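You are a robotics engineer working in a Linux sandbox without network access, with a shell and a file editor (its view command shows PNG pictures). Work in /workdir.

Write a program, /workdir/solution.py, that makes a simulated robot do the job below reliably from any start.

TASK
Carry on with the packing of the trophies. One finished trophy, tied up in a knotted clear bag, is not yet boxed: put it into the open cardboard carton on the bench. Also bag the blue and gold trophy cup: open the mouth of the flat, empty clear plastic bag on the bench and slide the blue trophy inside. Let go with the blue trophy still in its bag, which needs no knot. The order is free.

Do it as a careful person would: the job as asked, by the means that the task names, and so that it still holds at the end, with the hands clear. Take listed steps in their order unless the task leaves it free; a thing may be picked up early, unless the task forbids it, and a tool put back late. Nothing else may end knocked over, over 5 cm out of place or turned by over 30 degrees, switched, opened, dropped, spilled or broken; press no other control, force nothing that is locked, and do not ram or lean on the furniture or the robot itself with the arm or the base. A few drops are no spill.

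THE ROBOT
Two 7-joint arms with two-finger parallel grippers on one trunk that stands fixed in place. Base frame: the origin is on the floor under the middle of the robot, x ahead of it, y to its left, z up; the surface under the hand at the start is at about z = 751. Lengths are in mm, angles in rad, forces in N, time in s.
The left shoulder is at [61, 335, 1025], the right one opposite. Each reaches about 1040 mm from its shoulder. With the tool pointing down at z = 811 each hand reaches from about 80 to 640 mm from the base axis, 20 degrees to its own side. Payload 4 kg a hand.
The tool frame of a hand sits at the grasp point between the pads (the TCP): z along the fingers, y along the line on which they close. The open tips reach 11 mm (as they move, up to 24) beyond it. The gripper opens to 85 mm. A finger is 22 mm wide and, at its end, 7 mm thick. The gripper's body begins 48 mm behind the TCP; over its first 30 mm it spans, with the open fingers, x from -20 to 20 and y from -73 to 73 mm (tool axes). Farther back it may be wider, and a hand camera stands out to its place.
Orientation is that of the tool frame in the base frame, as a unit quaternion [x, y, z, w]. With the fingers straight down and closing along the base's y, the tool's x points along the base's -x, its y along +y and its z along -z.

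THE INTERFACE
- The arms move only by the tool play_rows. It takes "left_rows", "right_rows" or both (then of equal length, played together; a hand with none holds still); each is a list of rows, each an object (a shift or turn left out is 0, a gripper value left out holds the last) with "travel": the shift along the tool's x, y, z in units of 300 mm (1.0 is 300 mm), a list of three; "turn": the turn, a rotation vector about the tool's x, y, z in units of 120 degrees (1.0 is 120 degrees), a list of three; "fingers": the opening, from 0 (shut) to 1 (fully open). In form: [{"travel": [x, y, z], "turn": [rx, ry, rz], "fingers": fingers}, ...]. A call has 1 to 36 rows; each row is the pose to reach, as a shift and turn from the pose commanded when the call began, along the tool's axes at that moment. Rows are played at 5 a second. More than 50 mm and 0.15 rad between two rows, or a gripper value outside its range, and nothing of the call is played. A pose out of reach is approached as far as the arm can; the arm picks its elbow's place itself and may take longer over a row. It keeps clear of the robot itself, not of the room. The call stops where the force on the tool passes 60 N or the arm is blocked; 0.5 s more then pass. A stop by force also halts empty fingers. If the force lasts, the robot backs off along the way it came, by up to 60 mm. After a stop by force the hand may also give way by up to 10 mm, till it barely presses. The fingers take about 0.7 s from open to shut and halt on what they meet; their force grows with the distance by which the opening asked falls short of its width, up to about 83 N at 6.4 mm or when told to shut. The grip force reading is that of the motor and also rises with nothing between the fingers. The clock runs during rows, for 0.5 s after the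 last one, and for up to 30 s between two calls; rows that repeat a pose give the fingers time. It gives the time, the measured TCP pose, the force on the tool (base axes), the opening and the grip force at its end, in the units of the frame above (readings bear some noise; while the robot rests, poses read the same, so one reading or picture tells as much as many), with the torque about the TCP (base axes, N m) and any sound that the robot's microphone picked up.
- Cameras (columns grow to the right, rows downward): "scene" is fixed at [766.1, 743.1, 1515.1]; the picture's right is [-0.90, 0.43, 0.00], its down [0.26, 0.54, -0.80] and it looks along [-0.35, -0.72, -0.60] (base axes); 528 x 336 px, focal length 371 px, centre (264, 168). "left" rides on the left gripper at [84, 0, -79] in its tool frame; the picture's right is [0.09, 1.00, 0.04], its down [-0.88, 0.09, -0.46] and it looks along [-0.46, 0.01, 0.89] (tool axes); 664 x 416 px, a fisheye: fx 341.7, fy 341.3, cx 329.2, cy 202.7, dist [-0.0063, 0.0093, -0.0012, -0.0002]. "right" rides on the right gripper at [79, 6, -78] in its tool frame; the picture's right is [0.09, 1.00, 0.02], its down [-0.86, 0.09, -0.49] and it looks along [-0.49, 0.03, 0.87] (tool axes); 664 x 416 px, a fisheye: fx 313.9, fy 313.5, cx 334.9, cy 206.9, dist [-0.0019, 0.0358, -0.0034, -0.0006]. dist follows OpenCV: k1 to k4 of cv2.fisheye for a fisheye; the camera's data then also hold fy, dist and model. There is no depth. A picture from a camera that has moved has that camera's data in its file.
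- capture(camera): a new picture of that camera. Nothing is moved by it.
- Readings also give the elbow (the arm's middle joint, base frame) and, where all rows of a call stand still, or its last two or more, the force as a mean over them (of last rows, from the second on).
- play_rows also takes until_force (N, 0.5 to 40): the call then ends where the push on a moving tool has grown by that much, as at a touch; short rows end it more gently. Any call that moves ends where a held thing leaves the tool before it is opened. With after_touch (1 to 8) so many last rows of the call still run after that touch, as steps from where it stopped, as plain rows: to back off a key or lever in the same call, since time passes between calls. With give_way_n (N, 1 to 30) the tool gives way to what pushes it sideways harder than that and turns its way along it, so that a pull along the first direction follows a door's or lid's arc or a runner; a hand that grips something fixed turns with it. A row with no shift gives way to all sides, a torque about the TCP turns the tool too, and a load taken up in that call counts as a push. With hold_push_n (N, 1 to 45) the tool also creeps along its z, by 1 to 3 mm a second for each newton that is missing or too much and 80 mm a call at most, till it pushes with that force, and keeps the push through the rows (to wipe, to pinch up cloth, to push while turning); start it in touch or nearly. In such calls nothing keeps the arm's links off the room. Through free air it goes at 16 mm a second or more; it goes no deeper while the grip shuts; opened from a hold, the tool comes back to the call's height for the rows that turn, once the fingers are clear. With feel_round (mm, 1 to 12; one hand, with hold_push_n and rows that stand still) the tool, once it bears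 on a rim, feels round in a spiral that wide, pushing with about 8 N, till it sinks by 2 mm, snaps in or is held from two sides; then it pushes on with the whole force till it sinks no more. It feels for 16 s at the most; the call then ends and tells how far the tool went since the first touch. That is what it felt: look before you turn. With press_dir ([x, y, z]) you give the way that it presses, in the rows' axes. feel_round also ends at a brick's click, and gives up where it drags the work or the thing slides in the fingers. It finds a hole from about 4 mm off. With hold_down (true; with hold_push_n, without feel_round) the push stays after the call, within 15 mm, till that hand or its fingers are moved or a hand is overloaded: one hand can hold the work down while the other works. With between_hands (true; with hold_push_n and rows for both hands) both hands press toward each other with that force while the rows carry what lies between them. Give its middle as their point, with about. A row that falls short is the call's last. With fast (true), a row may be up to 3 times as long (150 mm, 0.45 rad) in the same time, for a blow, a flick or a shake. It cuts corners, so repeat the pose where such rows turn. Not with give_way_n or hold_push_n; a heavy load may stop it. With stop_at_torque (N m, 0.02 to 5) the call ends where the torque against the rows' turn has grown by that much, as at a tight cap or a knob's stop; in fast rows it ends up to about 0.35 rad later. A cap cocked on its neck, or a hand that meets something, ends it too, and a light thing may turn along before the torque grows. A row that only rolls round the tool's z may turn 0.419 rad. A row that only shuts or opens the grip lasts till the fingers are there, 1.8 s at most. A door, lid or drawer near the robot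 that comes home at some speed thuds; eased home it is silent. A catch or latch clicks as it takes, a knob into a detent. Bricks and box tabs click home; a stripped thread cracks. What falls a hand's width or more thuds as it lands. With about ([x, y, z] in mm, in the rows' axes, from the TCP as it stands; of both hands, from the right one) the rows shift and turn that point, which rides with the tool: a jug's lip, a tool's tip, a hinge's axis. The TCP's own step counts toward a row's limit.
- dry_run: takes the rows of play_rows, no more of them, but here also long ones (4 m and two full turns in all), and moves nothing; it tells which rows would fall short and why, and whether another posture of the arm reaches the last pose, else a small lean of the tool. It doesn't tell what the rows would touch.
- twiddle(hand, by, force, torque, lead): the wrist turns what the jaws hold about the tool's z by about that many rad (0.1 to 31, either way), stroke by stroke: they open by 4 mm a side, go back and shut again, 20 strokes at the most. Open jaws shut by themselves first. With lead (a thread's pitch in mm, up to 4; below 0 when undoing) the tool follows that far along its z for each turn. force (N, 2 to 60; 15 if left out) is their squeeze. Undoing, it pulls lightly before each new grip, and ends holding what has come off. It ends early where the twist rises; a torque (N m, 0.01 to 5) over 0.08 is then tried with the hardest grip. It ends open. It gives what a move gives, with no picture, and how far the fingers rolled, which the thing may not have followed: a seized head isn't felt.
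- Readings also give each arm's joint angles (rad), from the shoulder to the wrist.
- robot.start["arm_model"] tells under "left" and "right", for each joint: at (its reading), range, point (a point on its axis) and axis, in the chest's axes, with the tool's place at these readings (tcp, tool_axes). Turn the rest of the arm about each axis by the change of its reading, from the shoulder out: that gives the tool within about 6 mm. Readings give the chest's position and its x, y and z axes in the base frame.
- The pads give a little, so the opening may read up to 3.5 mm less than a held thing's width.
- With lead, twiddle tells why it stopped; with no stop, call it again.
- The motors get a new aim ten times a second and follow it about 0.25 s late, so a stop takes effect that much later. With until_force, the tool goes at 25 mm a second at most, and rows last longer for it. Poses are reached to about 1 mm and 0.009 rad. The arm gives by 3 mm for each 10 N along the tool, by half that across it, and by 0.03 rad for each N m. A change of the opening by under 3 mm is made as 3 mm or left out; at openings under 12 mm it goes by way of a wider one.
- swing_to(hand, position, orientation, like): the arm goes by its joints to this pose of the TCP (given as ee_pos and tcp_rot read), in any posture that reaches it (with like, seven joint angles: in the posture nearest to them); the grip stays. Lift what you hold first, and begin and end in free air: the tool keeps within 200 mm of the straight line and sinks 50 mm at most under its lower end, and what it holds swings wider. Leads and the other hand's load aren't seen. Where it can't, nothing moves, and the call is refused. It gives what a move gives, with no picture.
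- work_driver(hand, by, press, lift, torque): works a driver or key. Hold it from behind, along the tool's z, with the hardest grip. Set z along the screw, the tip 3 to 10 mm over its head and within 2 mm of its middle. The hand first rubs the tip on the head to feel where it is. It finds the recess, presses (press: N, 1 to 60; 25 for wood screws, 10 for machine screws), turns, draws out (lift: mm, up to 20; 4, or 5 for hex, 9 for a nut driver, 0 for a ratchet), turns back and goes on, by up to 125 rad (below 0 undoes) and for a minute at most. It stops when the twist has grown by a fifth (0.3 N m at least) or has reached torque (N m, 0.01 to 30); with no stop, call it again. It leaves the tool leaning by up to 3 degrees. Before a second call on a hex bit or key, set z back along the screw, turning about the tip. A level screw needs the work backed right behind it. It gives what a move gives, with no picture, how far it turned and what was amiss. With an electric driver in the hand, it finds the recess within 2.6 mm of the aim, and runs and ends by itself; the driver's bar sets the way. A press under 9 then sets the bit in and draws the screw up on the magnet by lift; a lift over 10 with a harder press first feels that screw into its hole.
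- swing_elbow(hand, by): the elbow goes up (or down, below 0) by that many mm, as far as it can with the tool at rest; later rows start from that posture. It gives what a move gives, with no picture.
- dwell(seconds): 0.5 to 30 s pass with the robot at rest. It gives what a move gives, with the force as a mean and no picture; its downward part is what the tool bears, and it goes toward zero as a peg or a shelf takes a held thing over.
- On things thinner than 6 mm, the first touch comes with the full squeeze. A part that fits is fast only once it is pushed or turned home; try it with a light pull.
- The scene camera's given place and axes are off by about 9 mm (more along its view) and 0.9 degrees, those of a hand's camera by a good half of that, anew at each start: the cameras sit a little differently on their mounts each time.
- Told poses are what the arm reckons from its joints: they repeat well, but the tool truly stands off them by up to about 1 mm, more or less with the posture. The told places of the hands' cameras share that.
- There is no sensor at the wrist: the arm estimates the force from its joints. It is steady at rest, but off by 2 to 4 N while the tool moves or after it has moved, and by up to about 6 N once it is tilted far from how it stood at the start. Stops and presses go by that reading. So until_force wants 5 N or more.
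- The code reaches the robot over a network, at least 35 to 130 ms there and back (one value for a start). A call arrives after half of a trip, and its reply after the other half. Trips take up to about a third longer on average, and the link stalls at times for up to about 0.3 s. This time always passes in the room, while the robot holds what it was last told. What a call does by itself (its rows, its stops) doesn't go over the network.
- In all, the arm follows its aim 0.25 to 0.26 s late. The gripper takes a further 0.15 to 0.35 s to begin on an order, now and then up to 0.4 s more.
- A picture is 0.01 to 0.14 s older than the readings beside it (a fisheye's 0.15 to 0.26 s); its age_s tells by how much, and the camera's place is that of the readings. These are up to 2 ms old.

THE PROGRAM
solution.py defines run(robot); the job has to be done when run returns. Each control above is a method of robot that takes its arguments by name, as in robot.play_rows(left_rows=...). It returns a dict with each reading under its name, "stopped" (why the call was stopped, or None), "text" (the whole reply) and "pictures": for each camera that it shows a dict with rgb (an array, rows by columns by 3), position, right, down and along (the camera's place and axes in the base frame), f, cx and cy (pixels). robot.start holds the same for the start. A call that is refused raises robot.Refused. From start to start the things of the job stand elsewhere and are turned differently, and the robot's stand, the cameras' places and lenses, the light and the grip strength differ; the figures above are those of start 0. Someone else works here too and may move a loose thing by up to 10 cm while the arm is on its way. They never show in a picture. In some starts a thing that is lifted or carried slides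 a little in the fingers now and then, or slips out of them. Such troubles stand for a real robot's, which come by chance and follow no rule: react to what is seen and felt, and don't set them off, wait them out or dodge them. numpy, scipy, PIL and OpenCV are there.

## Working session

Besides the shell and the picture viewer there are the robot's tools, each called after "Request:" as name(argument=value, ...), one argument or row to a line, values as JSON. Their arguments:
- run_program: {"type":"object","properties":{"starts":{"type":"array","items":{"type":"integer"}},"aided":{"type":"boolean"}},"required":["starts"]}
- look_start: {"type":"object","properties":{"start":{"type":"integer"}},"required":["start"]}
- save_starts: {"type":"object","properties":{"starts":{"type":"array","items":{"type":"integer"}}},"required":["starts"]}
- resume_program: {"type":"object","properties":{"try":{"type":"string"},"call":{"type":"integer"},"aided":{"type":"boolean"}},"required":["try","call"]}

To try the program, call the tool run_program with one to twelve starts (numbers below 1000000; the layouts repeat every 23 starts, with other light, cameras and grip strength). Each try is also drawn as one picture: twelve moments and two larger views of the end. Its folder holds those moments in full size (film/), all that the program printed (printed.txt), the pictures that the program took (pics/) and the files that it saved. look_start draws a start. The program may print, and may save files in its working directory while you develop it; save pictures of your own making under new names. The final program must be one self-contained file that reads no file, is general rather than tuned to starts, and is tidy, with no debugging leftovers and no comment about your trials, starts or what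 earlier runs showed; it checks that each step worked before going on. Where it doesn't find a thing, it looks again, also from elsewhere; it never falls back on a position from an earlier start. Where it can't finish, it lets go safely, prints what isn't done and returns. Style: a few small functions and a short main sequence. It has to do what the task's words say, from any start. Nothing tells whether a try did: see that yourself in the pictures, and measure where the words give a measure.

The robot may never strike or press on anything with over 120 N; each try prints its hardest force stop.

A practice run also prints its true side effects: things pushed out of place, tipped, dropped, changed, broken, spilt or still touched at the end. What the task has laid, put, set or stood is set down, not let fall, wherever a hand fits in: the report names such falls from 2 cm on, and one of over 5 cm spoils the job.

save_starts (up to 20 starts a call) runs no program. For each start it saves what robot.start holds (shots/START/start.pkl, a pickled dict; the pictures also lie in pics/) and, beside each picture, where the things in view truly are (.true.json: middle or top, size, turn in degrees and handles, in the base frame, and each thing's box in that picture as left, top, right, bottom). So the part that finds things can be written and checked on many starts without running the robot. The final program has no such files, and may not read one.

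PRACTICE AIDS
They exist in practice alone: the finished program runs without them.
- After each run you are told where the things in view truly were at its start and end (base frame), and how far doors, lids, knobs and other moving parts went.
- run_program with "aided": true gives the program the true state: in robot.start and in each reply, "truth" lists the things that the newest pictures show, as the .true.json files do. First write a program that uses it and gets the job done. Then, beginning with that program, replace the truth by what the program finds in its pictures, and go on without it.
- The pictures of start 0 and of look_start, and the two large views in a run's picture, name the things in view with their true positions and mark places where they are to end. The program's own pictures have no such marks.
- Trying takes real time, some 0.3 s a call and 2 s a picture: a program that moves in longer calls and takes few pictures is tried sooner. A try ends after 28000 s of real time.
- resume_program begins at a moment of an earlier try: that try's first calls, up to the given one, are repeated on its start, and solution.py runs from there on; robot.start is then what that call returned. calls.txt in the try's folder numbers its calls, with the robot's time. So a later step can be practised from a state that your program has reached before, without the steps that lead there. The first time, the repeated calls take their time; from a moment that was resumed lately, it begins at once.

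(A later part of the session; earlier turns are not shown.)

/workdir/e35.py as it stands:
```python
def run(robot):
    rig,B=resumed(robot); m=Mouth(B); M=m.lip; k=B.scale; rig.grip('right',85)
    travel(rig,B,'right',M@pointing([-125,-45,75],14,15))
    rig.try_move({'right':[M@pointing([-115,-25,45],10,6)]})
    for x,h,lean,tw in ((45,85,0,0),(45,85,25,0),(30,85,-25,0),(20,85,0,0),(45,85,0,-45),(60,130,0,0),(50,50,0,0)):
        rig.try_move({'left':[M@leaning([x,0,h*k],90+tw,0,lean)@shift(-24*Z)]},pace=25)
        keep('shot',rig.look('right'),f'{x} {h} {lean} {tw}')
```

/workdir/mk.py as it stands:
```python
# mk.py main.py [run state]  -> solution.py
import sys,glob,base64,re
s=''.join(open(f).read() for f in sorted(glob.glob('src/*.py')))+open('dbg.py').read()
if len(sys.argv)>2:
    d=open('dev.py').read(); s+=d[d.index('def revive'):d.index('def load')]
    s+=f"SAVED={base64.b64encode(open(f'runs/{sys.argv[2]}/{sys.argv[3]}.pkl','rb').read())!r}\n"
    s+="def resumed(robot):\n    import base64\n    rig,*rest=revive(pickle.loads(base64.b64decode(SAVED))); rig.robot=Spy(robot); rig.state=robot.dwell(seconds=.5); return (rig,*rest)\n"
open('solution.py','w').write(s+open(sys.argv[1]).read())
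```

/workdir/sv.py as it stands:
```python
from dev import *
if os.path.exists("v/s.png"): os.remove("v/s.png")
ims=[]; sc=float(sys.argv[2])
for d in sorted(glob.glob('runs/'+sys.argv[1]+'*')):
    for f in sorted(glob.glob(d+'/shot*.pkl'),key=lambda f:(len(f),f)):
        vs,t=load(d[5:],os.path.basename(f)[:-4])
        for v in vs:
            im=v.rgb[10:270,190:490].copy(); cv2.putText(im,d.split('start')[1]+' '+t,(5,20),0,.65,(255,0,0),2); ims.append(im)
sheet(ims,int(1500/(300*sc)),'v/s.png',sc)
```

Request:
resume_program(
  try="058_start31",
  call=53,
)

```text
start 31: the program ran to its end; ended at 144 s after 30 calls; force stops 0; side effects: bag is still touched; stock cup lies mostly off the cloth; picture: runs/059_start31/film.png
truly, at the start (base frame, mm): knotted trophy pack middle [377.0, 340.0, 874.0], turned 19.0 degrees; packing carton middle [744.0, -274.0, 927.0], turned -174.0 degrees; trophy cup middle [420.0, -230.0, 884.0], turned 92.0 degrees; clear plastic bag middle [724.0, 78.0, 850.0]; packing carton right flap middle [563.0, -293.0, 1087.0], turned to 104.0 degrees (shut 0.0, open 110.0); packing carton near flap middle [721.0, -57.0, 1065.0], turned to 140.0 degrees (shut 0.0, open 140.0)
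truly, at the end (base frame, mm): knotted trophy pack middle [377.0, 340.0, 874.0], turned 19.0 degrees; packing carton middle [744.0, -274.0, 927.0], turned -174.0 degrees; trophy cup middle [420.0, -230.0, 884.0], turned 92.0 degrees; clear plastic bag middle [708.0, 83.0, 865.0]; packing carton near flap middle [721.0, -57.0, 1065.0], turned to 140.0 degrees (shut 0.0, open 140.0); trophy cup middle [603.0, 393.0, 884.0], turned -78.0 degrees; trophy cup middle [897.0, 284.0, 893.0], turned 163.0 degrees; packing carton right flap middle [563.0, -293.0, 1087.0], turned to 104.0 degrees (shut 0.0, open 110.0); weighing tray middle [1027.0, 37.0, 869.0], turned 2.0 degrees
truly, parts that move: packing carton right flap turns from 0 (shut) to 110 (open) degrees: 104 at the start, 104 to 104 on the way, 104 at the end; packing carton near flap turns from 0 (shut) to 140 (open) degrees: 140 at the start, 140 to 140 on the way, 140 at the end; packing carton rear flap turns from 0 (shut) to 110 (open) degrees: 96 at the start, 96 to 96 on the way, 96 at the end
```

```bash
cd /workdir && python mk.py e35.py 058_start24 state1
```

```text
(no output)
```

Request:
resume_program(
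  try="058_start24",
  call=53,
)

```text
start 24: the program ran to its end; ended at 152 s after 30 calls; force stops 0; side effects: bag is still touched; stock cup lies mostly off the cloth; picture: runs/060_start24/film.png
truly, at the start (base frame, mm): knotted trophy pack middle [386.0, 374.0, 891.0], turned 9.0 degrees; packing carton middle [770.0, -505.0, 945.0], turned -13.0 degrees; trophy cup middle [406.0, -204.0, 901.0], turned 90.0 degrees; clear plastic bag middle [725.0, 93.0, 867.0]; packing carton left flap middle [566.0, -457.0, 1093.0], turned to 125.1 degrees (shut 0.0, open 125.0)
truly, at the end (base frame, mm): knotted trophy pack middle [386.0, 374.0, 891.0], turned 9.0 degrees; packing carton middle [770.0, -505.0, 945.0], turned -13.0 degrees; trophy cup middle [406.0, -204.0, 901.0], turned 90.0 degrees; clear plastic bag middle [699.0, 56.0, 883.0]; trophy cup middle [614.0, 414.0, 901.0], turned -99.0 degrees; trophy cup middle [906.0, 293.0, 910.0], turned 161.0 degrees; weighing tray middle [1028.0, 40.0, 886.0], turned 0.0 degrees
truly, parts that move: packing carton left flap turns from 0 (shut) to 125 (open) degrees: 125.1 at the start, 125.1 to 125.1 on the way, 125.1 at the end; packing carton rear flap turns from 0 (shut) to 110 (open) degrees: 96 at the start, 96 to 96 on the way, 96 at the end; packing carton near flap turns from 0 (shut) to 140 (open) degrees: 140.3 at the start, 140.3 to 140.3 on the way, 140.3 at the end
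```

```bash
cd /workdir && python sv.py "0[56][09]_" .7
```

```text
(no output)
```

View /workdir/v/s.png

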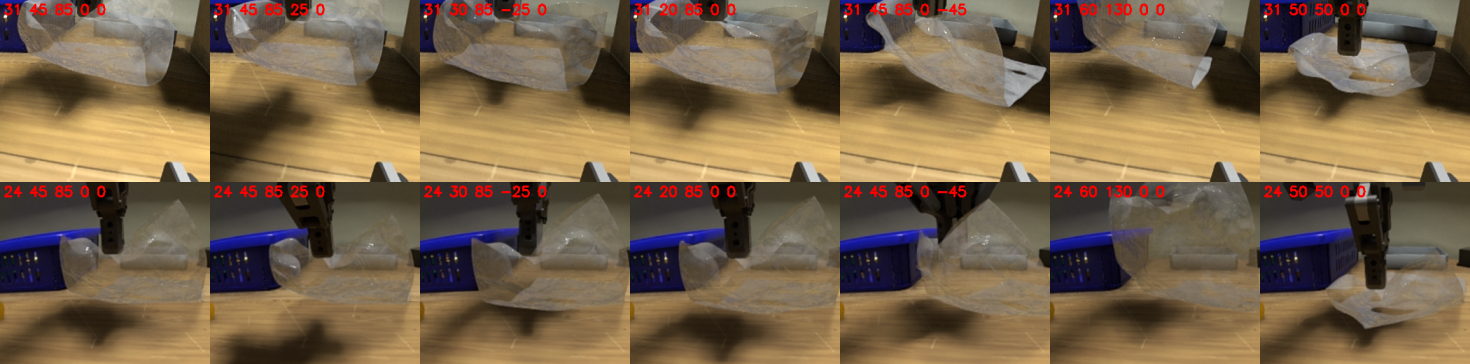

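```bash
cd /workdir && ls && wc -l src/*.py && cat src/a_base.py src/b_view.py
```

```text
cmp.py
col.py
crop.py
cz.py
dbg.py
dev.py
e.py
e0.py
e1.py
e10.py
e11.py
e12.py
e13.py
e14.py
e15.py
e16.py
e17.py
e18.py
e19.py
e2.py
e20.py
e21.py
e22.py
e22m.py
e23.py
e23m.py
e24.py
e24m.py
e25.py
e26.py
e27.py
e28.py
e29.py
e3.py
e30.py
e31.py
e32.py
e33.py
e34.py
e35.py
e4.py
e5.py
e6.py
e7.py
e8.py
e9.py
exp.py
fake.py
fv.py
ikfit.py
kin.py
lay.py
lg.sh
lib.py
mk.py
pics
pr.py
pv.py
pw.py
runs
sh.py
shelf.py
shots
solution.py
src
src_031
src_037
src_053
src_056
start0
sv.py
t1.py
t10.py
t11.py
t12.py
t13.py
t14.py
t15.py
t16.py
t17.py
t18.py
t19.py
t2.py
t20.py
t21.py
t22.py
t23.py
t24.py
t25.py
t26.py
t27.py
t28.py
t29.py
t3.py
t30.py
t31.py
t32.py
t33.py
t4.py
t5.py
t6.py
t7.py
t8.py
t8b.py
t9.py
tools.py
v
va.py
var.py
vb.py
vc.py
zoom.py
zv.py
  225 src/a_base.py
  123 src/b_view.py
  185 src/c_find.py
  135 src/d_plan.py
  203 src/e_look.py
   55 src/f_pack.py
  177 src/g_bag.py
   29 src/h_main.py
 1132 total
"""Box the knotted trophy pack and slide the blue trophy into the flat bag.

Poses are 4 x 4 matrices in the base frame; lengths are in mm, angles in degrees, joints in rad.
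The sizes of things are nominal ones and are multiplied by the measured scale of the workplace.
"""
import itertools
from types import SimpleNamespace

import cv2
import numpy as np
from scipy import ndimage, optimize
from scipy.spatial.distance import cdist
from scipy.spatial.transform import Rotation

X, Y, Z = np.eye(3)
HANDS = ('left', 'right')
FULL_OPENING = 85.
EMPTY = .5  # shut fingers that read no more than this hold nothing


class Setback(Exception):
    """A step did not work."""


# ---------------------------------------------------------------- geometry

def unit(v):
    return v / np.linalg.norm(v, axis=-1, keepdims=True)


def shift(*parts):
    """The pose, or stack of poses, for a shift given as a vector or as x, y and z."""
    vector = np.stack(np.broadcast_arrays(*parts), -1) if len(parts) > 1 else np.asarray(parts[0])
    pose = np.tile(np.eye(4), vector.shape[:-1] + (1, 1))
    pose[..., :3, 3] = vector
    return pose


def turn(axis, degrees, about=0 * Z):
    spin = np.radians(degrees)[..., None] * axis
    pose = shift(0 * spin)
    pose[..., :3, :3] = Rotation.from_rotvec(spin).as_matrix()
    return shift(about) @ pose @ shift(-about)


def inverse(pose):
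    return np.linalg.inv(pose)


def place(pose):
    return pose[..., :3, 3]


def apply(pose, points):
    """Points (n, 3) given in a frame, or in each of many frames, as seen from the base."""
    return np.asarray(points, float) @ np.swapaxes(pose[..., :3, :3], -1, -2) + pose[..., None, :3, 3]


def heading(v):
    return np.degrees(np.arctan2(v[1], v[0]))


def pointing(at, yaw, pitch):
    """A frame whose z points along yaw and pitch degrees below level; its x (the camera's side) is on top."""
    return shift(at) @ turn(Z, yaw) @ turn(Y, pitch - 90) @ turn(X, 180)


def leaning(at, camera, toward, degrees):
    """A tool that points down with its camera on the given side, then tipped to point toward a heading."""
    return shift(at) @ turn(turn(Z, toward)[:3, 1], -degrees) @ pointing(0 * Z, camera, 90)


def difference(a, b):
    """The shift and the rotation vector, in a's axes, that lead from pose a to pose b."""
    step = inverse(a) @ b
    return place(step), Rotation.from_matrix(step[..., :3, :3]).as_rotvec()


def between(a, b, count):
    """Evenly spaced poses after a, up to b; a and b may be stacks of poses."""
    travel, spin = difference(a, b)
    return [a @ shift(travel * part) @ turn(spin, np.degrees(part)) for part in np.arange(1, count + 1) / count]


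def steps(a, b, length, angle):
    """How many steps of at most that length (mm) and angle (rad) lead from a to b."""
    travel, spin = (np.linalg.norm(v, axis=-1).max() for v in difference(a, b))
    return int(max(travel / length, spin / angle)) + 1


# ---------------------------------------------------------------- the robot

class Arm:
    """The kinematics of one arm, for many postures at once."""

    def __init__(self, start, hand):
        model = start['arm_model'][hand]
        chest = shift(start['chest position'])
        chest[:3, :3] = np.transpose(start['chest axes'])
        self.zero, self.limits = np.array(model['at']), (np.array(model['range']) + [.08, -.08]).T
        self.limits[0, 3] = .3
        self.points, self.axes = apply(chest, model['point']), unit(np.array(model['axis']) @ chest[:3, :3].T)
        self.tool = shift(*apply(chest, [model['tcp']]))
        self.tool[:3, :3] = Rotation.from_quat(start[hand + '_tcp_rot']).as_matrix()
        self.shoulder = self.points[1]

    def forward(self, joints):
        """The tool's poses, a point on each joint's axis and those axes."""
        link, points, axes = shift(0 * joints[:, :3]), [], []
        for point, axis, angles in zip(self.points, self.axes, np.degrees(joints - self.zero).T):
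            points.append(apply(link, [point])[:, 0])
            axes.append(link[:, :3, :3] @ axis)
            link = link @ turn(axis, angles, point)
        return link @ self.tool, np.stack(points, 1), np.stack(axes, 1)

    def follow(self, joints, goals, rounds=3):
        """The postures reached by the least joint motion, as the robot does it, and the mm they fall short."""
        for remaining in range(rounds, -1, -1):
            tool, points, axes = self.forward(joints)
            spin = Rotation.from_matrix(goals[:, :3, :3] @ np.swapaxes(tool[:, :3, :3], 1, 2)).as_rotvec()
            error = np.hstack([(place(goals) - place(tool)) / 300, spin])
            if not remaining:
                return joints, 300 * np.linalg.norm(error, axis=1)
            effect = np.concatenate([np.cross(axes, place(tool)[:, None] - points) / 300, axes], 2)
            damped = np.swapaxes(effect, 1, 2) @ effect + 1e-3 * np.eye(6)
            step = (effect @ np.linalg.solve(damped, error[..., None]))[..., 0]
            step /= np.maximum(1, np.abs(step).max(1, keepdims=True) / .4)
            joints = np.clip(joints + step, *self.limits)

    def upright(self, goals):
        """The postures with the elbow up, and the wrist bent back for a level tool, and the mm they fall short."""
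        (stretched,), (points,), (axes,) = self.forward(np.zeros((1, 7)))
        upper, fore, hand = np.linalg.norm(np.diff([*points[1::2], place(stretched)], axis=0), axis=1)
        x, y, z = (place(goals) - hand * goals[:, :3, 2] - self.shoulder).T
        bend = np.arccos(np.clip((x ** 2 + y ** 2 + z ** 2 - upper ** 2 - fore ** 2) / (2 * upper * fore), -1, .99))
        swing = np.arctan2(y, x)
        bow = np.arctan2(np.hypot(x, y), z) - np.arctan2(fore * np.sin(bend), upper + fore * np.cos(bend))
        forearm = Rotation.from_euler('ZY', np.column_stack([swing, bow + bend]))
        wrist = (forearm.inv() * Rotation.from_matrix(goals[:, :3, :3] @ stretched[:3, :3].T)).as_euler('ZYZ')
        wrist = np.where(goals[:, 2, 2:3] > -.5, wrist * [1, -1, 1] - np.sign(wrist) * [np.pi, 0, np.pi], wrist)
        joints = np.column_stack([swing, bow, 0 * bow, bend, wrist])
        return self.follow(joints * np.sign(axes.sum(1)), goals)


class Rig:
    """The robot's controls, in terms of poses."""

    def __init__(self, robot):
        self.robot, self.state = robot, robot.start
        self.arms = {hand: Arm(robot.start, hand) for hand in HANDS}
        self.mounts = {camera: np.zeros(6) for camera in HANDS + ('scene',)}
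        self.held = dict.fromkeys(HANDS)  # the held thing's frame in the tool frame
        self.trails = {}  # for a hand that holds something: its poses since it took it

    def pose(self, hand):
        pose = shift(self.state[hand + '_ee_pos'])
        pose[:3, :3] = Rotation.from_quat(self.state[hand + '_tcp_rot']).as_matrix()
        return pose

    def joints(self, hand):
        return np.array(self.state[hand + '_joint angles'])

    def opening(self, hand):
        return self.state[hand + '_opening']

    def force(self, hand):
        return np.array(self.state[hand + '_ft_force'])

    def look(self, *cameras):
        self.state = self.robot.dwell(seconds=.5)
        return [View(self.robot.capture(camera=camera)['pictures'][camera], camera, self) for camera in cameras]

    def try_move(self, ways, pace=45., opening=None, **options):
        """Take each hand through its list of poses, at most pace mm a row; tell whether they all arrived."""
        ends = {hand: [self.pose(hand)] + list(way) for hand, way in ways.items()}
        paths = {hand: [] for hand in ways}
        for leg in range(len(next(iter(ways.values())))):
            count = max(steps(*way[leg:leg + 2], pace, min(.135, .03 + pace / 400)) for way in ends.values())
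            for hand, way in ends.items():
                paths[hand] += between(*way[leg:leg + 2], count)
        if opening is not None:
            options['fingers'] = opening / FULL_OPENING
        count = len(next(iter(paths.values())))
        pieces = [slice(first, first + 24) for first in range(0, count, 24)] + [slice(-1, None)] * (count > 12)
        return all(self.play({hand: np.array(path[piece]) for hand, path in paths.items()}, **options)
                   <= (1 if piece is pieces[-1] else 4) for piece in pieces)

    def play(self, paths, fingers=None, **options):
        """Play one row for each pose; tell by how many small steps the hands missed the last one."""
        extra = {} if fingers is None else {'fingers': fingers}
        rows = {hand + '_rows': [dict(travel=(travel / 300).tolist(), turn=(np.degrees(spin) / 120).tolist(), **extra)
                                 for travel, spin in zip(*difference(self.pose(hand), path))]
                for hand, path in paths.items()}
        self.state = self.robot.play_rows(**rows, **options)
        for hand, path in paths.items():
            reached = np.linalg.norm(place(path - self.pose(hand)), axis=1).argmin()
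            self.trails.get(hand, []).extend(path[:reached + 1])
        return np.inf if self.state['stopped'] else max(steps(self.pose(hand), paths[hand][-1], 8, .06) for hand in paths)

    def move(self, hand, *way, **options):
        if not self.try_move({hand: way}, **options):
            raise Setback(f'the {hand} hand did not get there ({self.state["stopped"] or "out of reach"})')

    def grip(self, hand, opening, rows=2, **options):
        self.state = self.robot.play_rows(**{hand + '_rows': [{'fingers': opening / FULL_OPENING}] * rows}, **options)
        return self.opening(hand)

    def swing(self, hand, joints):
        """Go to a posture by the joints, in hops so short that the tool keeps to the way planned."""
        now = self.joints(hand)
        hops = np.linspace(now, joints, int(np.abs(joints - now).max() / .7 + 1.97))[1:]
        for hop, pose in zip(hops, self.arms[hand].forward(hops)[0]):
            self.state = self.robot.swing_to(hand=hand, position=place(pose).tolist(), like=hop.tolist(),
                                             orientation=Rotation.from_matrix(pose[:3, :3]).as_quat().tolist())
            if self.state['stopped']:
                raise Setback(f'the {hand} arm was stopped ({self.state["stopped"]})')
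            self.trails.get(hand, []).append(pose)

    def untwist(self, hand):
        """Bring the arm into its upright posture while the tool stays where it is."""
        pose, arm, now = self.pose(hand)[None], self.arms[hand], self.joints(hand)
        change = arm.upright(pose)[0] - now
        hops = int(np.abs(change).max() / .6 + .65)
        for hop in range(1, hops + 1):
            self.swing(hand, arm.follow(now + change * hop / hops, pose, 8)[0][0])

# ---------------------------------------------------------------- pictures

def blur(image, sigma):
    return cv2.GaussianBlur(image, (0, 0), sigma)


def mounted(pose, error):
    """A camera's pose, corrected by a shift and a rotation vector in its own axes."""
    step = shift(error[:3])
    step[:3, :3] = cv2.Rodrigues(error[3:])[0]
    return pose @ step


class View:
    """One picture with its camera, and maps of it that hardly depend on the light's strength."""

    def __init__(self, picture, camera, rig):
        self.camera, self.mounts = camera, rig.mounts
        self.told = shift(picture['position'])
        self.told[:3, :3] = np.transpose([picture['right'], picture['down'], picture['along']])
        self.focal = np.array([picture['f'], picture.get('fy', picture['f'])])
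        self.centre = np.array([picture['cx'], picture['cy']]) - .5
        self.angles = np.linspace(0, 1.45, 600)
        self.radii = (self.angles * np.polyval([*picture['dist'][::-1], 1], self.angles ** 2)
                      if 'dist' in picture else np.tan(self.angles))
        self.rgb = np.ascontiguousarray(picture['rgb'], np.uint8)
        red, green, blue = np.moveaxis(np.log(blur(np.float32(self.rgb), .7) + 10), 2, 0)
        self.light = (red + green + blue) / 3
        self.usable = self.clear_of_gripper(rig) if camera in HANDS else np.ones(red.shape, bool)
        wood = (red > blue + .15) & (red > np.median(red)) | (red - blue == (red - blue).max())
        self.blueness, self.greenness = (tint - np.median(tint[wood]) for tint in (blue - green, green - red))
        self.blue = np.clip((self.blueness + self.greenness - .55) / .3, 0, 1) * np.clip((blue - red) / .25, 0, 1)
        self.gold = np.clip((-self.blueness - .15) / .2, 0, 1)
        self.film = (self.blueness + self.greenness) * (1 - self.blue)

    @property
    def pose(self):
        return mounted(self.told, self.mounts[self.camera])

    def clear_of_gripper(self, rig):
        in_tool = inverse(rig.pose(self.camera)) @ self.told
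        rays = self.rays(np.dstack(np.indices(self.light.shape)[::-1])) @ in_tool[:3, :3].T
        reach = (in_tool[0, 3] - 5) / np.maximum(-rays[..., :1], 1e-3)
        _, across, along = np.moveaxis(place(in_tool) + rays * reach, 2, 0)
        beside = np.abs(across) - rig.opening(self.camera) / 2
        gripper = (along < np.interp(beside, [16, 27, 80], [42, 4, -40])) & ((beside > -8) | (along < -35))
        black = ndimage.binary_opening(self.rgb.max(2) < 4, iterations=2)
        return ~gripper & ~ndimage.binary_dilation(black, iterations=5)

    def rays(self, pixels):
        """Unit rays in the camera's axes."""
        flat = (pixels - self.centre) / self.focal
        radius = np.linalg.norm(flat, axis=-1, keepdims=True) + 1e-9
        angle = np.interp(radius, self.radii, self.angles)
        return np.concatenate([flat / radius * np.sin(angle), np.cos(angle)], -1)

    def pixels(self, points):
        pose = self.pose
        local = (points - place(pose)) @ pose[:3, :3]
        radius = np.linalg.norm(local[..., :2], axis=-1, keepdims=True) + 1e-9
        spread = np.interp(np.arctan2(radius, local[..., 2:]), self.angles, self.radii, right=9)
        return self.centre + self.focal * spread * local[..., :2] / radius

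    def at(self, image, points):
        """A map's values where the points appear; NaN where they can't be seen."""
        pixels = np.float32(self.pixels(points)).reshape(-1, points.shape[-2], 2)
        masked = np.where(self.usable, np.float32(image), np.float32('nan'))
        return cv2.remap(masked, pixels, None, cv2.INTER_LINEAR, borderValue=np.nan).reshape(points.shape[:-1])


def plane(frame, reach_x, reach_y, pitch):
    """A grid of points on a frame's xy plane, indexed [x, y]."""
    x, y = (np.arange(-int(reach / pitch), int(reach / pitch) + 1) * pitch for reach in (reach_x, reach_y))
    return place(frame) + x[:, None, None] * frame[:3, 0] + y[:, None] * frame[:3, 1]


def matched_rays(views):
    """For the features that two views share: the views' numbers and the two rays."""
    sift, features, pairs, rays = cv2.SIFT_create(contrastThreshold=.012), [], [], []
    for view in views:
        spots, codes = sift.detectAndCompute(cv2.cvtColor(view.rgb, cv2.COLOR_RGB2GRAY), np.uint8(view.usable))
        features.append((view.rays(np.array([spot.pt for spot in spots]) - .25), codes))
    for i, j in itertools.combinations(range(len(views)), 2):
        for best, second in cv2.BFMatcher().knnMatch(features[i][1], features[j][1], k=2):
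            if best.distance < .78 * second.distance:
                pairs.append((i, j))
                rays.append((features[i][0][best.queryIdx], features[j][0][best.trainIdx]))
    return np.array(pairs), np.array(rays)


def calibrate(rig, views):
    """Find how the cameras truly sit on their mounts: rays to the same feature must meet."""
    pairs, rays = matched_rays(views)
    usual = np.array([3.5, 3.5, 7, .006, .006, .006]) * [[1], [1], [1.7]]

    def misses(errors):
        rig.mounts.update(zip(rig.mounts, errors.reshape(3, 6) * usual))
        poses = np.array([view.pose for view in views])[pairs]
        a, b = np.einsum('nkij,nkj->kni', poses[..., :3, :3], rays)
        base = place(poses[:, 1]) - place(poses[:, 0])
        lever = np.linalg.norm(np.cross(base, a), axis=1) + np.linalg.norm(np.cross(base, b), axis=1) + 100
        return 450 * (np.cross(a, b) * base).sum(1) / lever

    errors = np.zeros(18)
    for tolerance in (6, 3, 1.5, 1, .7, .7):
        weights = 1 / (1 + (misses(errors) / tolerance) ** 2) / tolerance
        errors = optimize.least_squares(lambda e: np.r_[weights * misses(e), e], errors).x
    misses(errors)


def bench_height(views):
    """The height at which the grain of the bench lines up in all views."""
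    def agreement(height, pitch):
        grid = plane(shift(540, 0, height), 260, 420, pitch)
        tops = [view.at(blur(view.light, pitch / 3), grid) for view in views]
        grain = np.nan_to_num([np.tanh((top - blur(top, 2)) / .015) for top in tops])
        return (grain.sum(0) ** 2).sum() / (grain ** 2).sum()

    lowest = min(view.pose[2, 3] for view in views)
    rough = max(np.arange(lowest - 620, lowest - 220, 5), key=lambda height: agreement(height, 5))
    return max(rough + np.arange(-8, 8.1, .5), key=lambda height: agreement(height, 2))
```

```bash
cd /workdir && cat src/g_bag.py src/h_main.py src/e_look.py
```

```text
# ---------------------------------------------------------------- bagging the trophy

TROPHY_LENGTH = 227.
RIM_OPENING = 24.


def rim_grip(scale, choices):
    """The tool's pose in the trophy's axis frame for a grip on the upper wall of its cup, with the camera to one side."""
    side, roll = choices.T[:2]
    return turn(Z, roll) @ shift(28 * scale, 0, -113 * scale) @ turn(Y, -5) @ turn(Z, 90 * side) @ shift(8 * Z)


def rim_way(trophy, scale, choices):
    grip, back = rim_grip(scale, choices), shift(-choices.T[3] / 2, 0, 0)
    return [back @ trophy @ shift(45, 0, -50) @ turn(Y, -10) @ grip, trophy @ grip @ shift(-54 * Z), trophy @ grip]


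PINCHING = leaning(24 * Z, 90, 0, 0)  # the left tool over a spot of the bag, closing along the bag's length


class Mouth:
    """Poses at the bag's mouth; depth is how far the trophy's foot has passed the left fingertips."""
    STAGES = np.array([  # depth, the trophy's pitch and its axis' drop under the fingertips, their advance and height
        (-75, 40, 25, 45, 85), (-20, 32, 25, 45, 85), (40, 19, 32, 45, 90), (110, 9, 50, 45, 104),
        (160, 6, 54, 40, 106), (200, 6, 56, 35, 106), (235, 6, 60, 30, 108)])
    DEPTHS = np.linspace(*STAGES[[0, -1], 0], 36)

    def __init__(self, bench):
        self.scale, self.lip = bench.scale, bench.lying['bag'] @ shift(-BAG_LENGTH * bench.scale / 2, 0, 0)

    def stage(self, depth):
        pitch, drop, advance, height = (np.interp(depth, self.STAGES[:, 0], column) for column in self.STAGES.T[1:])
        return self.lip @ shift(advance, 0, height * self.scale), pitch, drop

    def holding(self, depth):
        return self.stage(depth)[0] @ PINCHING

    def feeding(self, depth, choices):
        """The trophy's axis frame: it dives in under the lifted lip, foot first, and levels out."""
        skew, (lifted, pitch, drop) = choices.T[2], self.stage(depth)
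        middle = self.scale * np.array([-drop, 0, depth - TROPHY_LENGTH / 2])
        return lifted @ pointing(0 * Z, skew, pitch) @ shift(middle)


def carrying_way(rig, grip, mouth, choices):
    """The tool's way up from the grip and along the front of the bench, its wrist circling the shoulder."""
    side, _, _, back, first_swing, first_yaw, second_yaw, out, first_up, up, aside = choices.T
    foot = shift(*rig.arms['right'].shoulder[:2], mouth.lip[2, 3])
    stops = ((first_swing - 8, first_yaw + 90, 11, first_up + 195), (38, second_yaw + 85, 11, up + 195),
             (80, 52, 24, up + 310))
    turning = mouth.lip @ shift(-90, 110 + aside, 70) @ pointing(0 * Z, 18, 46) @ shift(-TROPHY_LENGTH * mouth.scale / 2 * Z)
    return [shift(-back, 30, np.maximum(70, 1.3 * first_up)) @ grip] + [
        foot @ turn(Z, swing) @ shift(330 + out, 0, height) @ pointing(0 * Z, yaw - swing, pitch) @ shift(310 * Z) @ turn(Z, 90 * side)
        for swing, yaw, pitch, height in stops] + [turning @ rim_grip(mouth.scale, choices)]


def plan_bagging(rig, bench):
    mouth, inside, outside = Mouth(bench), *(Space(rig, bench, 'right', RIM_OPENING, 'trophy') for _ in range(2))
    holding = mouth.holding(mouth.DEPTHS[0])
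    _, (left,) = arm_balls(rig.arms['left'], rig.arms['left'].upright(holding[None])[0], 0)
    inside.balls = inside.things
    outside.balls = np.vstack([inside.things, left, posed(holding, every([-50, 0, 50], [0], [55], [45]))])

    def gaps(choices):
        grip, way = rim_grip(bench.scale, choices), rim_way(bench.lying['trophy'], bench.scale, choices)
        feeding = [mouth.feeding(depth, choices) @ grip for depth in mouth.DEPTHS[::5]]
        carrying = carrying_way(rig, way[-1], mouth, choices)
        picked, joints = outside.trace(way)
        carried, joints = outside.trace(carrying, inverse(grip), joints)
        return np.vstack([picked, carried, inside.trace(carrying[-1:] + feeding, None, joints)[0]])

    choices = every([1, -1], [-25, 0], [0], [0, 40], [-15, 0], [0, 20], [0, 15], [0], [0, 130], [0], [0, -70])
    return choose(gaps, lambda rows: (rows - np.eye(11)[0]) / [.7, 15, 2.5, 40, 15, 15, 15, 30, 60, 40, 50], choices,
                  [0, 6, 2, 15, 6, 6, 6, 12, 20, 20, 20])


def look_at_mouth(rig, bench):
    """The frame at the edge of the bag's mouth, as the left hand sees it from above."""
    for _ in range(2):
        before = bench.lying['bag']
        travel(rig, bench, 'left', before @ leaning([40 - BAG_LENGTH * bench.scale / 2, 0, 165], 90, 0, 10))
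        view, = rig.look('left')
        if not bench.pinched and not find('bag', [view], bench, before):
            raise Setback('the bag is no longer where it was')
        if steps(before, bench.lying['bag'], 25, .15) == 1:
            break
    return front_edge(view, bench.lying['bag'], bench.scale)


def pinch(rig, bench, spot, spread):
    """Press the left fingertips on the film and draw them together; tell whether they caught it."""
    tool = spot @ PINCHING
    rig.move('left', shift(26 * Z) @ tool, pace=30, opening=spread)
    rig.move('left', shift(3 * Z) @ tool)
    bench.pinched = True
    rig.grip('left', spread, 4, hold_push_n=8)
    rig.grip('left', 0, 3, hold_push_n=8)
    rig.trails['left'] = [shift(8 * Z) @ tool]
    o = rig.opening('left')  # DEBUG
    rig.try_move({'left': [shift(30 * Z) @ tool]}, pace=12)
    note('pinch', spread, place(inverse(Mouth(bench).lip) @ spot)[:2].round(), o, rig.opening('left'))
    return rig.opening('left') > EMPTY


def open_mouth(rig, bench):
    """Pinch up a fold across the upper sheet, which leaves the mouth its full width, and lift it."""
    for spread in 32, 36, 40, 44:
        if pinch(rig, bench, look_at_mouth(rig, bench) @ shift(23 * bench.scale * X), spread):
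            mouth = Mouth(bench)
            lifted = rig.try_move({'left': [mouth.holding(mouth.DEPTHS[0])]}, pace=12)
            keep('mouth', rig.look('left'), rig.pose('left'), rig.pose('right'))
            if lifted and rig.opening('left') > EMPTY:
                return mouth
            note('mouth not open', lifted, rig.opening('left'))
            rig.try_move({'left': rig.trails['left'][:1]}, pace=15)
        release(rig, 'left', shift(30 * Z) @ rig.pose('left'))
    raise Setback('the mouth of the bag did not open')


def measure_held(rig, bench):
    """Note how the trophy sits in the right hand, as the cameras show it."""
    views, tool, held = rig.look(*HANDS), rig.pose('right'), rig.held['right']
    play = np.array([3, 1, 8, 1.2, 5])

    def slid(guesses):
        return shift(guesses[..., :3]) @ turn(X, guesses[..., 3]) @ turn(Y, guesses[..., 4]) @ held

    def score(guesses, coarse):
        return trophy_fit(views, tool @ slid(guesses), bench.scale, coarse / 2) - ((guesses / play) ** 2).sum(1) / 200

    best, fit = search(score, every([0], [0], range(-6, 19, 6), [0], range(-12, 13, 3)), play / 2, keep=12)
    note('in hand', best.round(1), round(fit, 2), 'foot', apply(slid(best) - held, [113 * bench.scale * Z]).round())
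    keep('held', views, tool, held, slid(best))
    rig.held['right'] = slid(best)


def feed(rig, mouth, choice):
    """Slide the trophy in under the lifted lip while the left hand draws the lip over it."""
    grip = inverse(rig.held['right'])
    for depths in np.array_split(mouth.DEPTHS, 6):
        ways = {'left': [mouth.holding(depth) for depth in depths],
                'right': [mouth.feeding(depth, choice) @ grip for depth in depths]}
        arrived = rig.try_move(ways, pace=20, until_force=9)
        note('feed', depths[-1].round(), arrived, *[(rig.opening(h), rig.force(h).round().tolist()) for h in HANDS])
        keep('feed', rig.look(*HANDS), rig.pose('left'), rig.pose('right'))
        if not arrived or rig.opening('left') <= EMPTY:
            raise Setback('the trophy did not slide into the bag')


def bag_trophy(rig, bench):
    seek(rig, bench, 'trophy', 'bag')
    for hand in HANDS:
        park(rig, bench, hand)
    if plan_bagging(rig, bench) is None:
        relay(rig, bench, 'trophy')
    keep('state', rig, bench)
    mouth = open_mouth(rig, bench)
    choice = take(rig, bench, 'right', 'trophy', plan_bagging, rim_way, RIM_OPENING)
    rig.move('right', *carrying_way(rig, rig.pose('right'), mouth, choice), pace=30)
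    rig.move('right', mouth.feeding(mouth.DEPTHS[0], choice) @ inverse(rig.held['right']), pace=20)
    measure_held(rig, bench)
    keep('ready', rig, bench, choice, mouth)
    finish(rig, bench, choice, mouth)


def finish(rig, bench, choice, mouth):
    feed(rig, mouth, choice)
    keep('fed', rig, bench, choice, mouth)
    rig.try_move({'right': [shift(-11 * bench.scale * Z) @ rig.pose('right')]}, pace=3, until_force=5)
    release(rig, 'right', shift(-100 * mouth.feeding(mouth.DEPTHS[-1], choice)[:3, 2]) @ rig.pose('right'))
    keep('feed', rig.look(*HANDS), rig.pose('left'), rig.pose('right'))
    rig.try_move({'left': [mouth.lip @ shift(25, 0, 85 * bench.scale) @ PINCHING]}, pace=12, until_force=6)
    release(rig, 'left', shift(80 * Z) @ rig.pose('left'))
    rig.move('left', mouth.lip @ leaning([70, 20, 220], 90, 0, 20))
    keep('feed', rig.look(*HANDS), rig.pose('left'), rig.pose('right'))


# ---------------------------------------------------------------- the job

def attempt(rig, step, *arguments):
    """Run a step and tell whether it worked."""
    try:
        step(rig, *arguments)
    except (Setback, rig.robot.Refused) as trouble:
        print('Setback:', trouble)
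        note('SETBACK', trouble, rig.state['time'])
        return False
    return True


def run(robot):
    rig = Rig(robot)
    try:
        bench = survey(rig)
    except (Setback, robot.Refused) as trouble:
        print('Not done: the pack is not boxed and the trophy is not bagged;', trouble)
        return
    for step, missing in (box_pack, 'the pack is not boxed'), (bag_trophy, 'the trophy is not bagged'):
        for _ in range(3):
            if attempt(rig, step, bench):
                break
            attempt(rig, let_go, bench)
        else:
            print('Not done:', missing)


# ---------------------------------------------------------------- looking

# For the left and the right hand: x, y, the camera's side, and toward where and how far the tool leans.
STATIONS = (((360, 220, 180, 0, 0), (360, -220, 180, 0, 0)), ((430, 300, 270, 0, 15), (390, -250, 170, -10, 30)),
            ((480, 90, 310, 310, 65), (390, -420, 90, 0, 30)), ((480, 150, 0, 0, 28), (380, -540, 15, 15, 65)))
LEAST_FIT = {'pack': .55, 'trophy': .38, 'bag': .35, 'carton': .15}


def locate(name, views, bench, near=None):
    if name == 'bag':
        return find_bag(views, bench.height, bench.scale, near)
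    return find_round(pack_fit if name == 'pack' else trophy_fit, views, bench, near)


def find(name, views, bench, near=None):
    """Note where the pack, the trophy or the bag lies, or forget it; tell whether the views show it."""
    frame, fit = locate(name, views, bench, near)
    note('find', name, round(fit, 2), place(frame).round() if near is None else difference(near, frame)[0].round())
    if near is not None: keep('near_' + name, views, bench, near, frame)  # DEBUG
    bench.lying.pop(name, None)
    if fit > LEAST_FIT[name] * (1 if near is None else .7):
        bench.lying[name] = frame if near is None or steps(near, frame, 8, .06) > 1 else near
    return name in bench.lying


def look_again(rig, bench, hand, name):
    """Where a thing lies now, as one hand sees it."""
    if not find(name, rig.look(hand), bench, bench.lying[name]):
        raise Setback(f'the {name} is no longer where it was')
    return bench.lying[name]


def station_poses(station, height):
    return {hand: [leaning([x, y, height], *angles)] for hand, (x, y, *angles) in zip(HANDS, station)}


def tour(rig, height, order=1):
    """The views of the bench by the left and by the right hand from all stations."""
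    views = []
    for station in STATIONS[::order]:
        rig.try_move(station_poses(station, height), opening=0.)
        views.append(rig.look(*HANDS))
    return zip(*views[::order])


def spot(name, left, right, bench):
    """Look for a thing in the views of a tour, first in those that face its usual part of the bench."""
    groups = {'bag': (left[0], left[3], right[1]), 'pack': (left[0], left[1], left[3]),
              'trophy': (left[0], left[2], right[0])}
    return any(find(name, views, bench) for views in (groups.pop(name), *groups.values()))


def survey(rig):
    """Measure the bench and find the things on it."""
    first = [View(picture, camera, rig) for camera, picture in rig.state['pictures'].items()]
    overhead = min(rig.pose(hand)[2, 3] for hand in HANDS) + 30
    rig.try_move(station_poses(STATIONS[0], overhead), opening=0.)
    for hand in HANDS:
        rig.untwist(hand)
    for order, rise in (1, 0), (-1, 40), (1, 70):
        (left, right), scene = tour(rig, overhead + rise, order), rig.look('scene')
        calibrate(rig, [*first, *left, *right, *scene])
        height = bench_height([view for view in first if view.camera in HANDS] + [*left, *right])
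        carton, scale, fit = find_carton([left[2], *right[1:], *scene], height, height / BENCH_HEIGHT)
        note('carton', round(fit, 2), place(carton).round(1), round(scale, 3))
        bench = SimpleNamespace(height=height, scale=scale, overhead=overhead, carton=carton, lying={}, pinched=False)
        for name in ('bag', 'pack', 'trophy'):
            spot(name, left, right, bench)
        if fit > LEAST_FIT['carton'] and 'bag' in bench.lying:
            bench.work = bench.lying['bag']
            return bench
    raise Setback('the carton or the bag is not to be seen')


def seek(rig, bench, *names):
    """Make sure that these things' places are known; tour the bench again for those that are not."""
    if all(name in bench.lying for name in names):
        return
    bench.overhead += 15
    for hand, (pose,) in station_poses(STATIONS[0], bench.overhead).items():
        travel(rig, bench, hand, pose)
    left, right = tour(rig, bench.overhead)
    for name in names:
        if name not in bench.lying and not spot(name, left, right, bench):
            raise Setback(f'the {name} is not to be seen on the bench')


# ---------------------------------------------------------------- taking and setting down

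def try_grip(rig, bench, hand, name, way_to, opening):
    """Go along the way to a thing, looking again at both stops on it, and grip it; tell whether that worked."""
    before = bench.lying[name]
    rig.grip(hand, opening)
    travel(rig, bench, hand, way_to(before)[0])
    thing = look_again(rig, bench, hand, name)
    if steps(before, thing, 30, .25) > 1:
        return False
    above, close, grip = way_to(thing)
    rig.move(hand, close, pace=25)
    latest, fit = locate(name, rig.look(hand), bench, thing)
    note('close', name, round(fit, 2), difference(thing, latest)[0].round())
    if fit < LEAST_FIT[name] or steps(thing, latest, 30, .25) == 1:
        if rig.try_move({hand: [grip]}, pace=10, until_force=8) and rig.grip(hand, 0, 3) > opening / 2 - 10:
            note('held', rig.opening(hand), rig.state[hand + '_finger_force'])
            del bench.lying[name]
            rig.held[hand], rig.trails[hand] = inverse(rig.pose(hand)) @ thing, [rig.pose(hand)]
            return True
        note('grip failed', rig.state['stopped'], rig.opening(hand))
        rig.grip(hand, opening)
    rig.move(hand, close, above, pace=25)
    return False


def take(rig, bench, hand, name, plan, way, opening):
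    """Plan a grip on a thing and take it, anew if it was moved or missed; return the plan's choice."""
    for _ in range(3):
        choice = plan(rig, bench)
        if choice is None:
            raise Setback(f'the {name} lies where the {hand} hand cannot take it')
        if try_grip(rig, bench, hand, name, lambda thing: way(thing, bench.scale, choice), opening):
            return choice
    raise Setback(f'the grip on the {name} failed')


def release(rig, hand, clear):
    rig.grip(hand, min(max(rig.opening(hand) + 12, 28), FULL_OPENING))
    rig.held[hand] = None
    rig.trails.pop(hand, None)
    if not rig.try_move({hand: [clear]}, pace=15):
        rig.move(hand, clear, pace=15, until_force=10)


def let_go(rig, bench):
    """Take whatever a hand still holds back the way it came and set it down; then park both hands."""
    for hand in HANDS[::-1]:
        trail = rig.trails.pop(hand, None)
        if trail and rig.opening(hand) > EMPTY:
            rig.try_move({hand: trail[:2:-1]}, pace=30)
            rig.try_move({hand: [shift(2 * Z) @ trail[0]]}, pace=10, until_force=6)
            release(rig, hand, rig.pose(hand) @ shift(-60 * Z))
        rig.held[hand] = None
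        rig.try_move({hand: [shift(max(bench.height + 150 - rig.pose(hand)[2, 3], 0) * Z) @ rig.pose(hand)]})
    for hand in HANDS:
        park(rig, bench, hand)


def top_grip(scale, tilt):
    """The tool's pose in a round thing's axis frame for a grip from above, leaning over the foot by tilt."""
    return shift(9 * scale, 0, 42 * scale) @ turn(Y, -84 - tilt) @ turn(Z, 180)


def descent(thing, scale, choices):
    """The way down to a grip from above; it begins where the camera sees the whole thing."""
    tilt = choices.T[0]
    grip = thing @ top_grip(scale, tilt)
    return [shift(130 * Z) @ thing @ top_grip(scale, np.maximum(tilt, 30)), shift(25 * Z) @ grip @ shift(-45 * Z), grip]


def carry_over(rig, bench, hand, choice, goal):
    """Lift a thing that is held from above and bring the hand to a pose."""
    rig.move(hand, descent(rig.pose(hand) @ rig.held[hand], bench.scale, choice)[0], pace=20)
    travel(rig, bench, hand, goal)
    if rig.opening(hand) < 10:
        raise Setback(f'the {hand} hand has lost what it held')


def set_down(rig, bench, hand, way):
    above, low, laid = way
    rig.move(hand, low, pace=25)
    rig.try_move({hand: [laid]}, pace=10, until_force=6)
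    note('laid', round((place(rig.pose(hand) @ rig.held[hand])[2] - bench.height) / bench.scale), rig.force(hand), rig.opening(hand))
    release(rig, hand, low)
    rig.move(hand, above, pace=30)


def relay(rig, bench, name):
    """Move the pack or the trophy to the free place before the bag, where the right hand can take it well."""
    aside, yaw = (20, -90) if name == 'pack' else (-60, 85)

    def laying(choices):
        frame = bench.work @ shift(-283 * bench.scale, aside + choices.T[1], 0) @ turn(Z, yaw + choices.T[2])
        return descent(axis_frame(frame, bench.scale), bench.scale, choices)

    def plan(*_):
        space = Space(rig, bench, hand, FULL_OPENING, name)
        return choose(lambda rows: np.vstack([space.trace(descent(bench.lying[name], bench.scale, rows))[0],
                                              space.trace(laying(rows))[0]]),
                      lambda rows: rows / [25, 15, 8], every([0, 15, 30], [0], [0]), [5, 10, 5])

    for hand in HANDS:
        park(rig, bench, hand)
    for hand in HANDS[::1 if name == 'pack' else -1]:
        if plan() is not None:
            break
    choice = take(rig, bench, hand, name, plan, descent, FULL_OPENING)
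    way, held = laying(choice), rig.held[hand]
    carry_over(rig, bench, hand, choice, way[0])
    set_down(rig, bench, hand, way)
    bench.lying[name] = way[2] @ held
    look_again(rig, bench, hand, name)
    park(rig, bench, hand)
```

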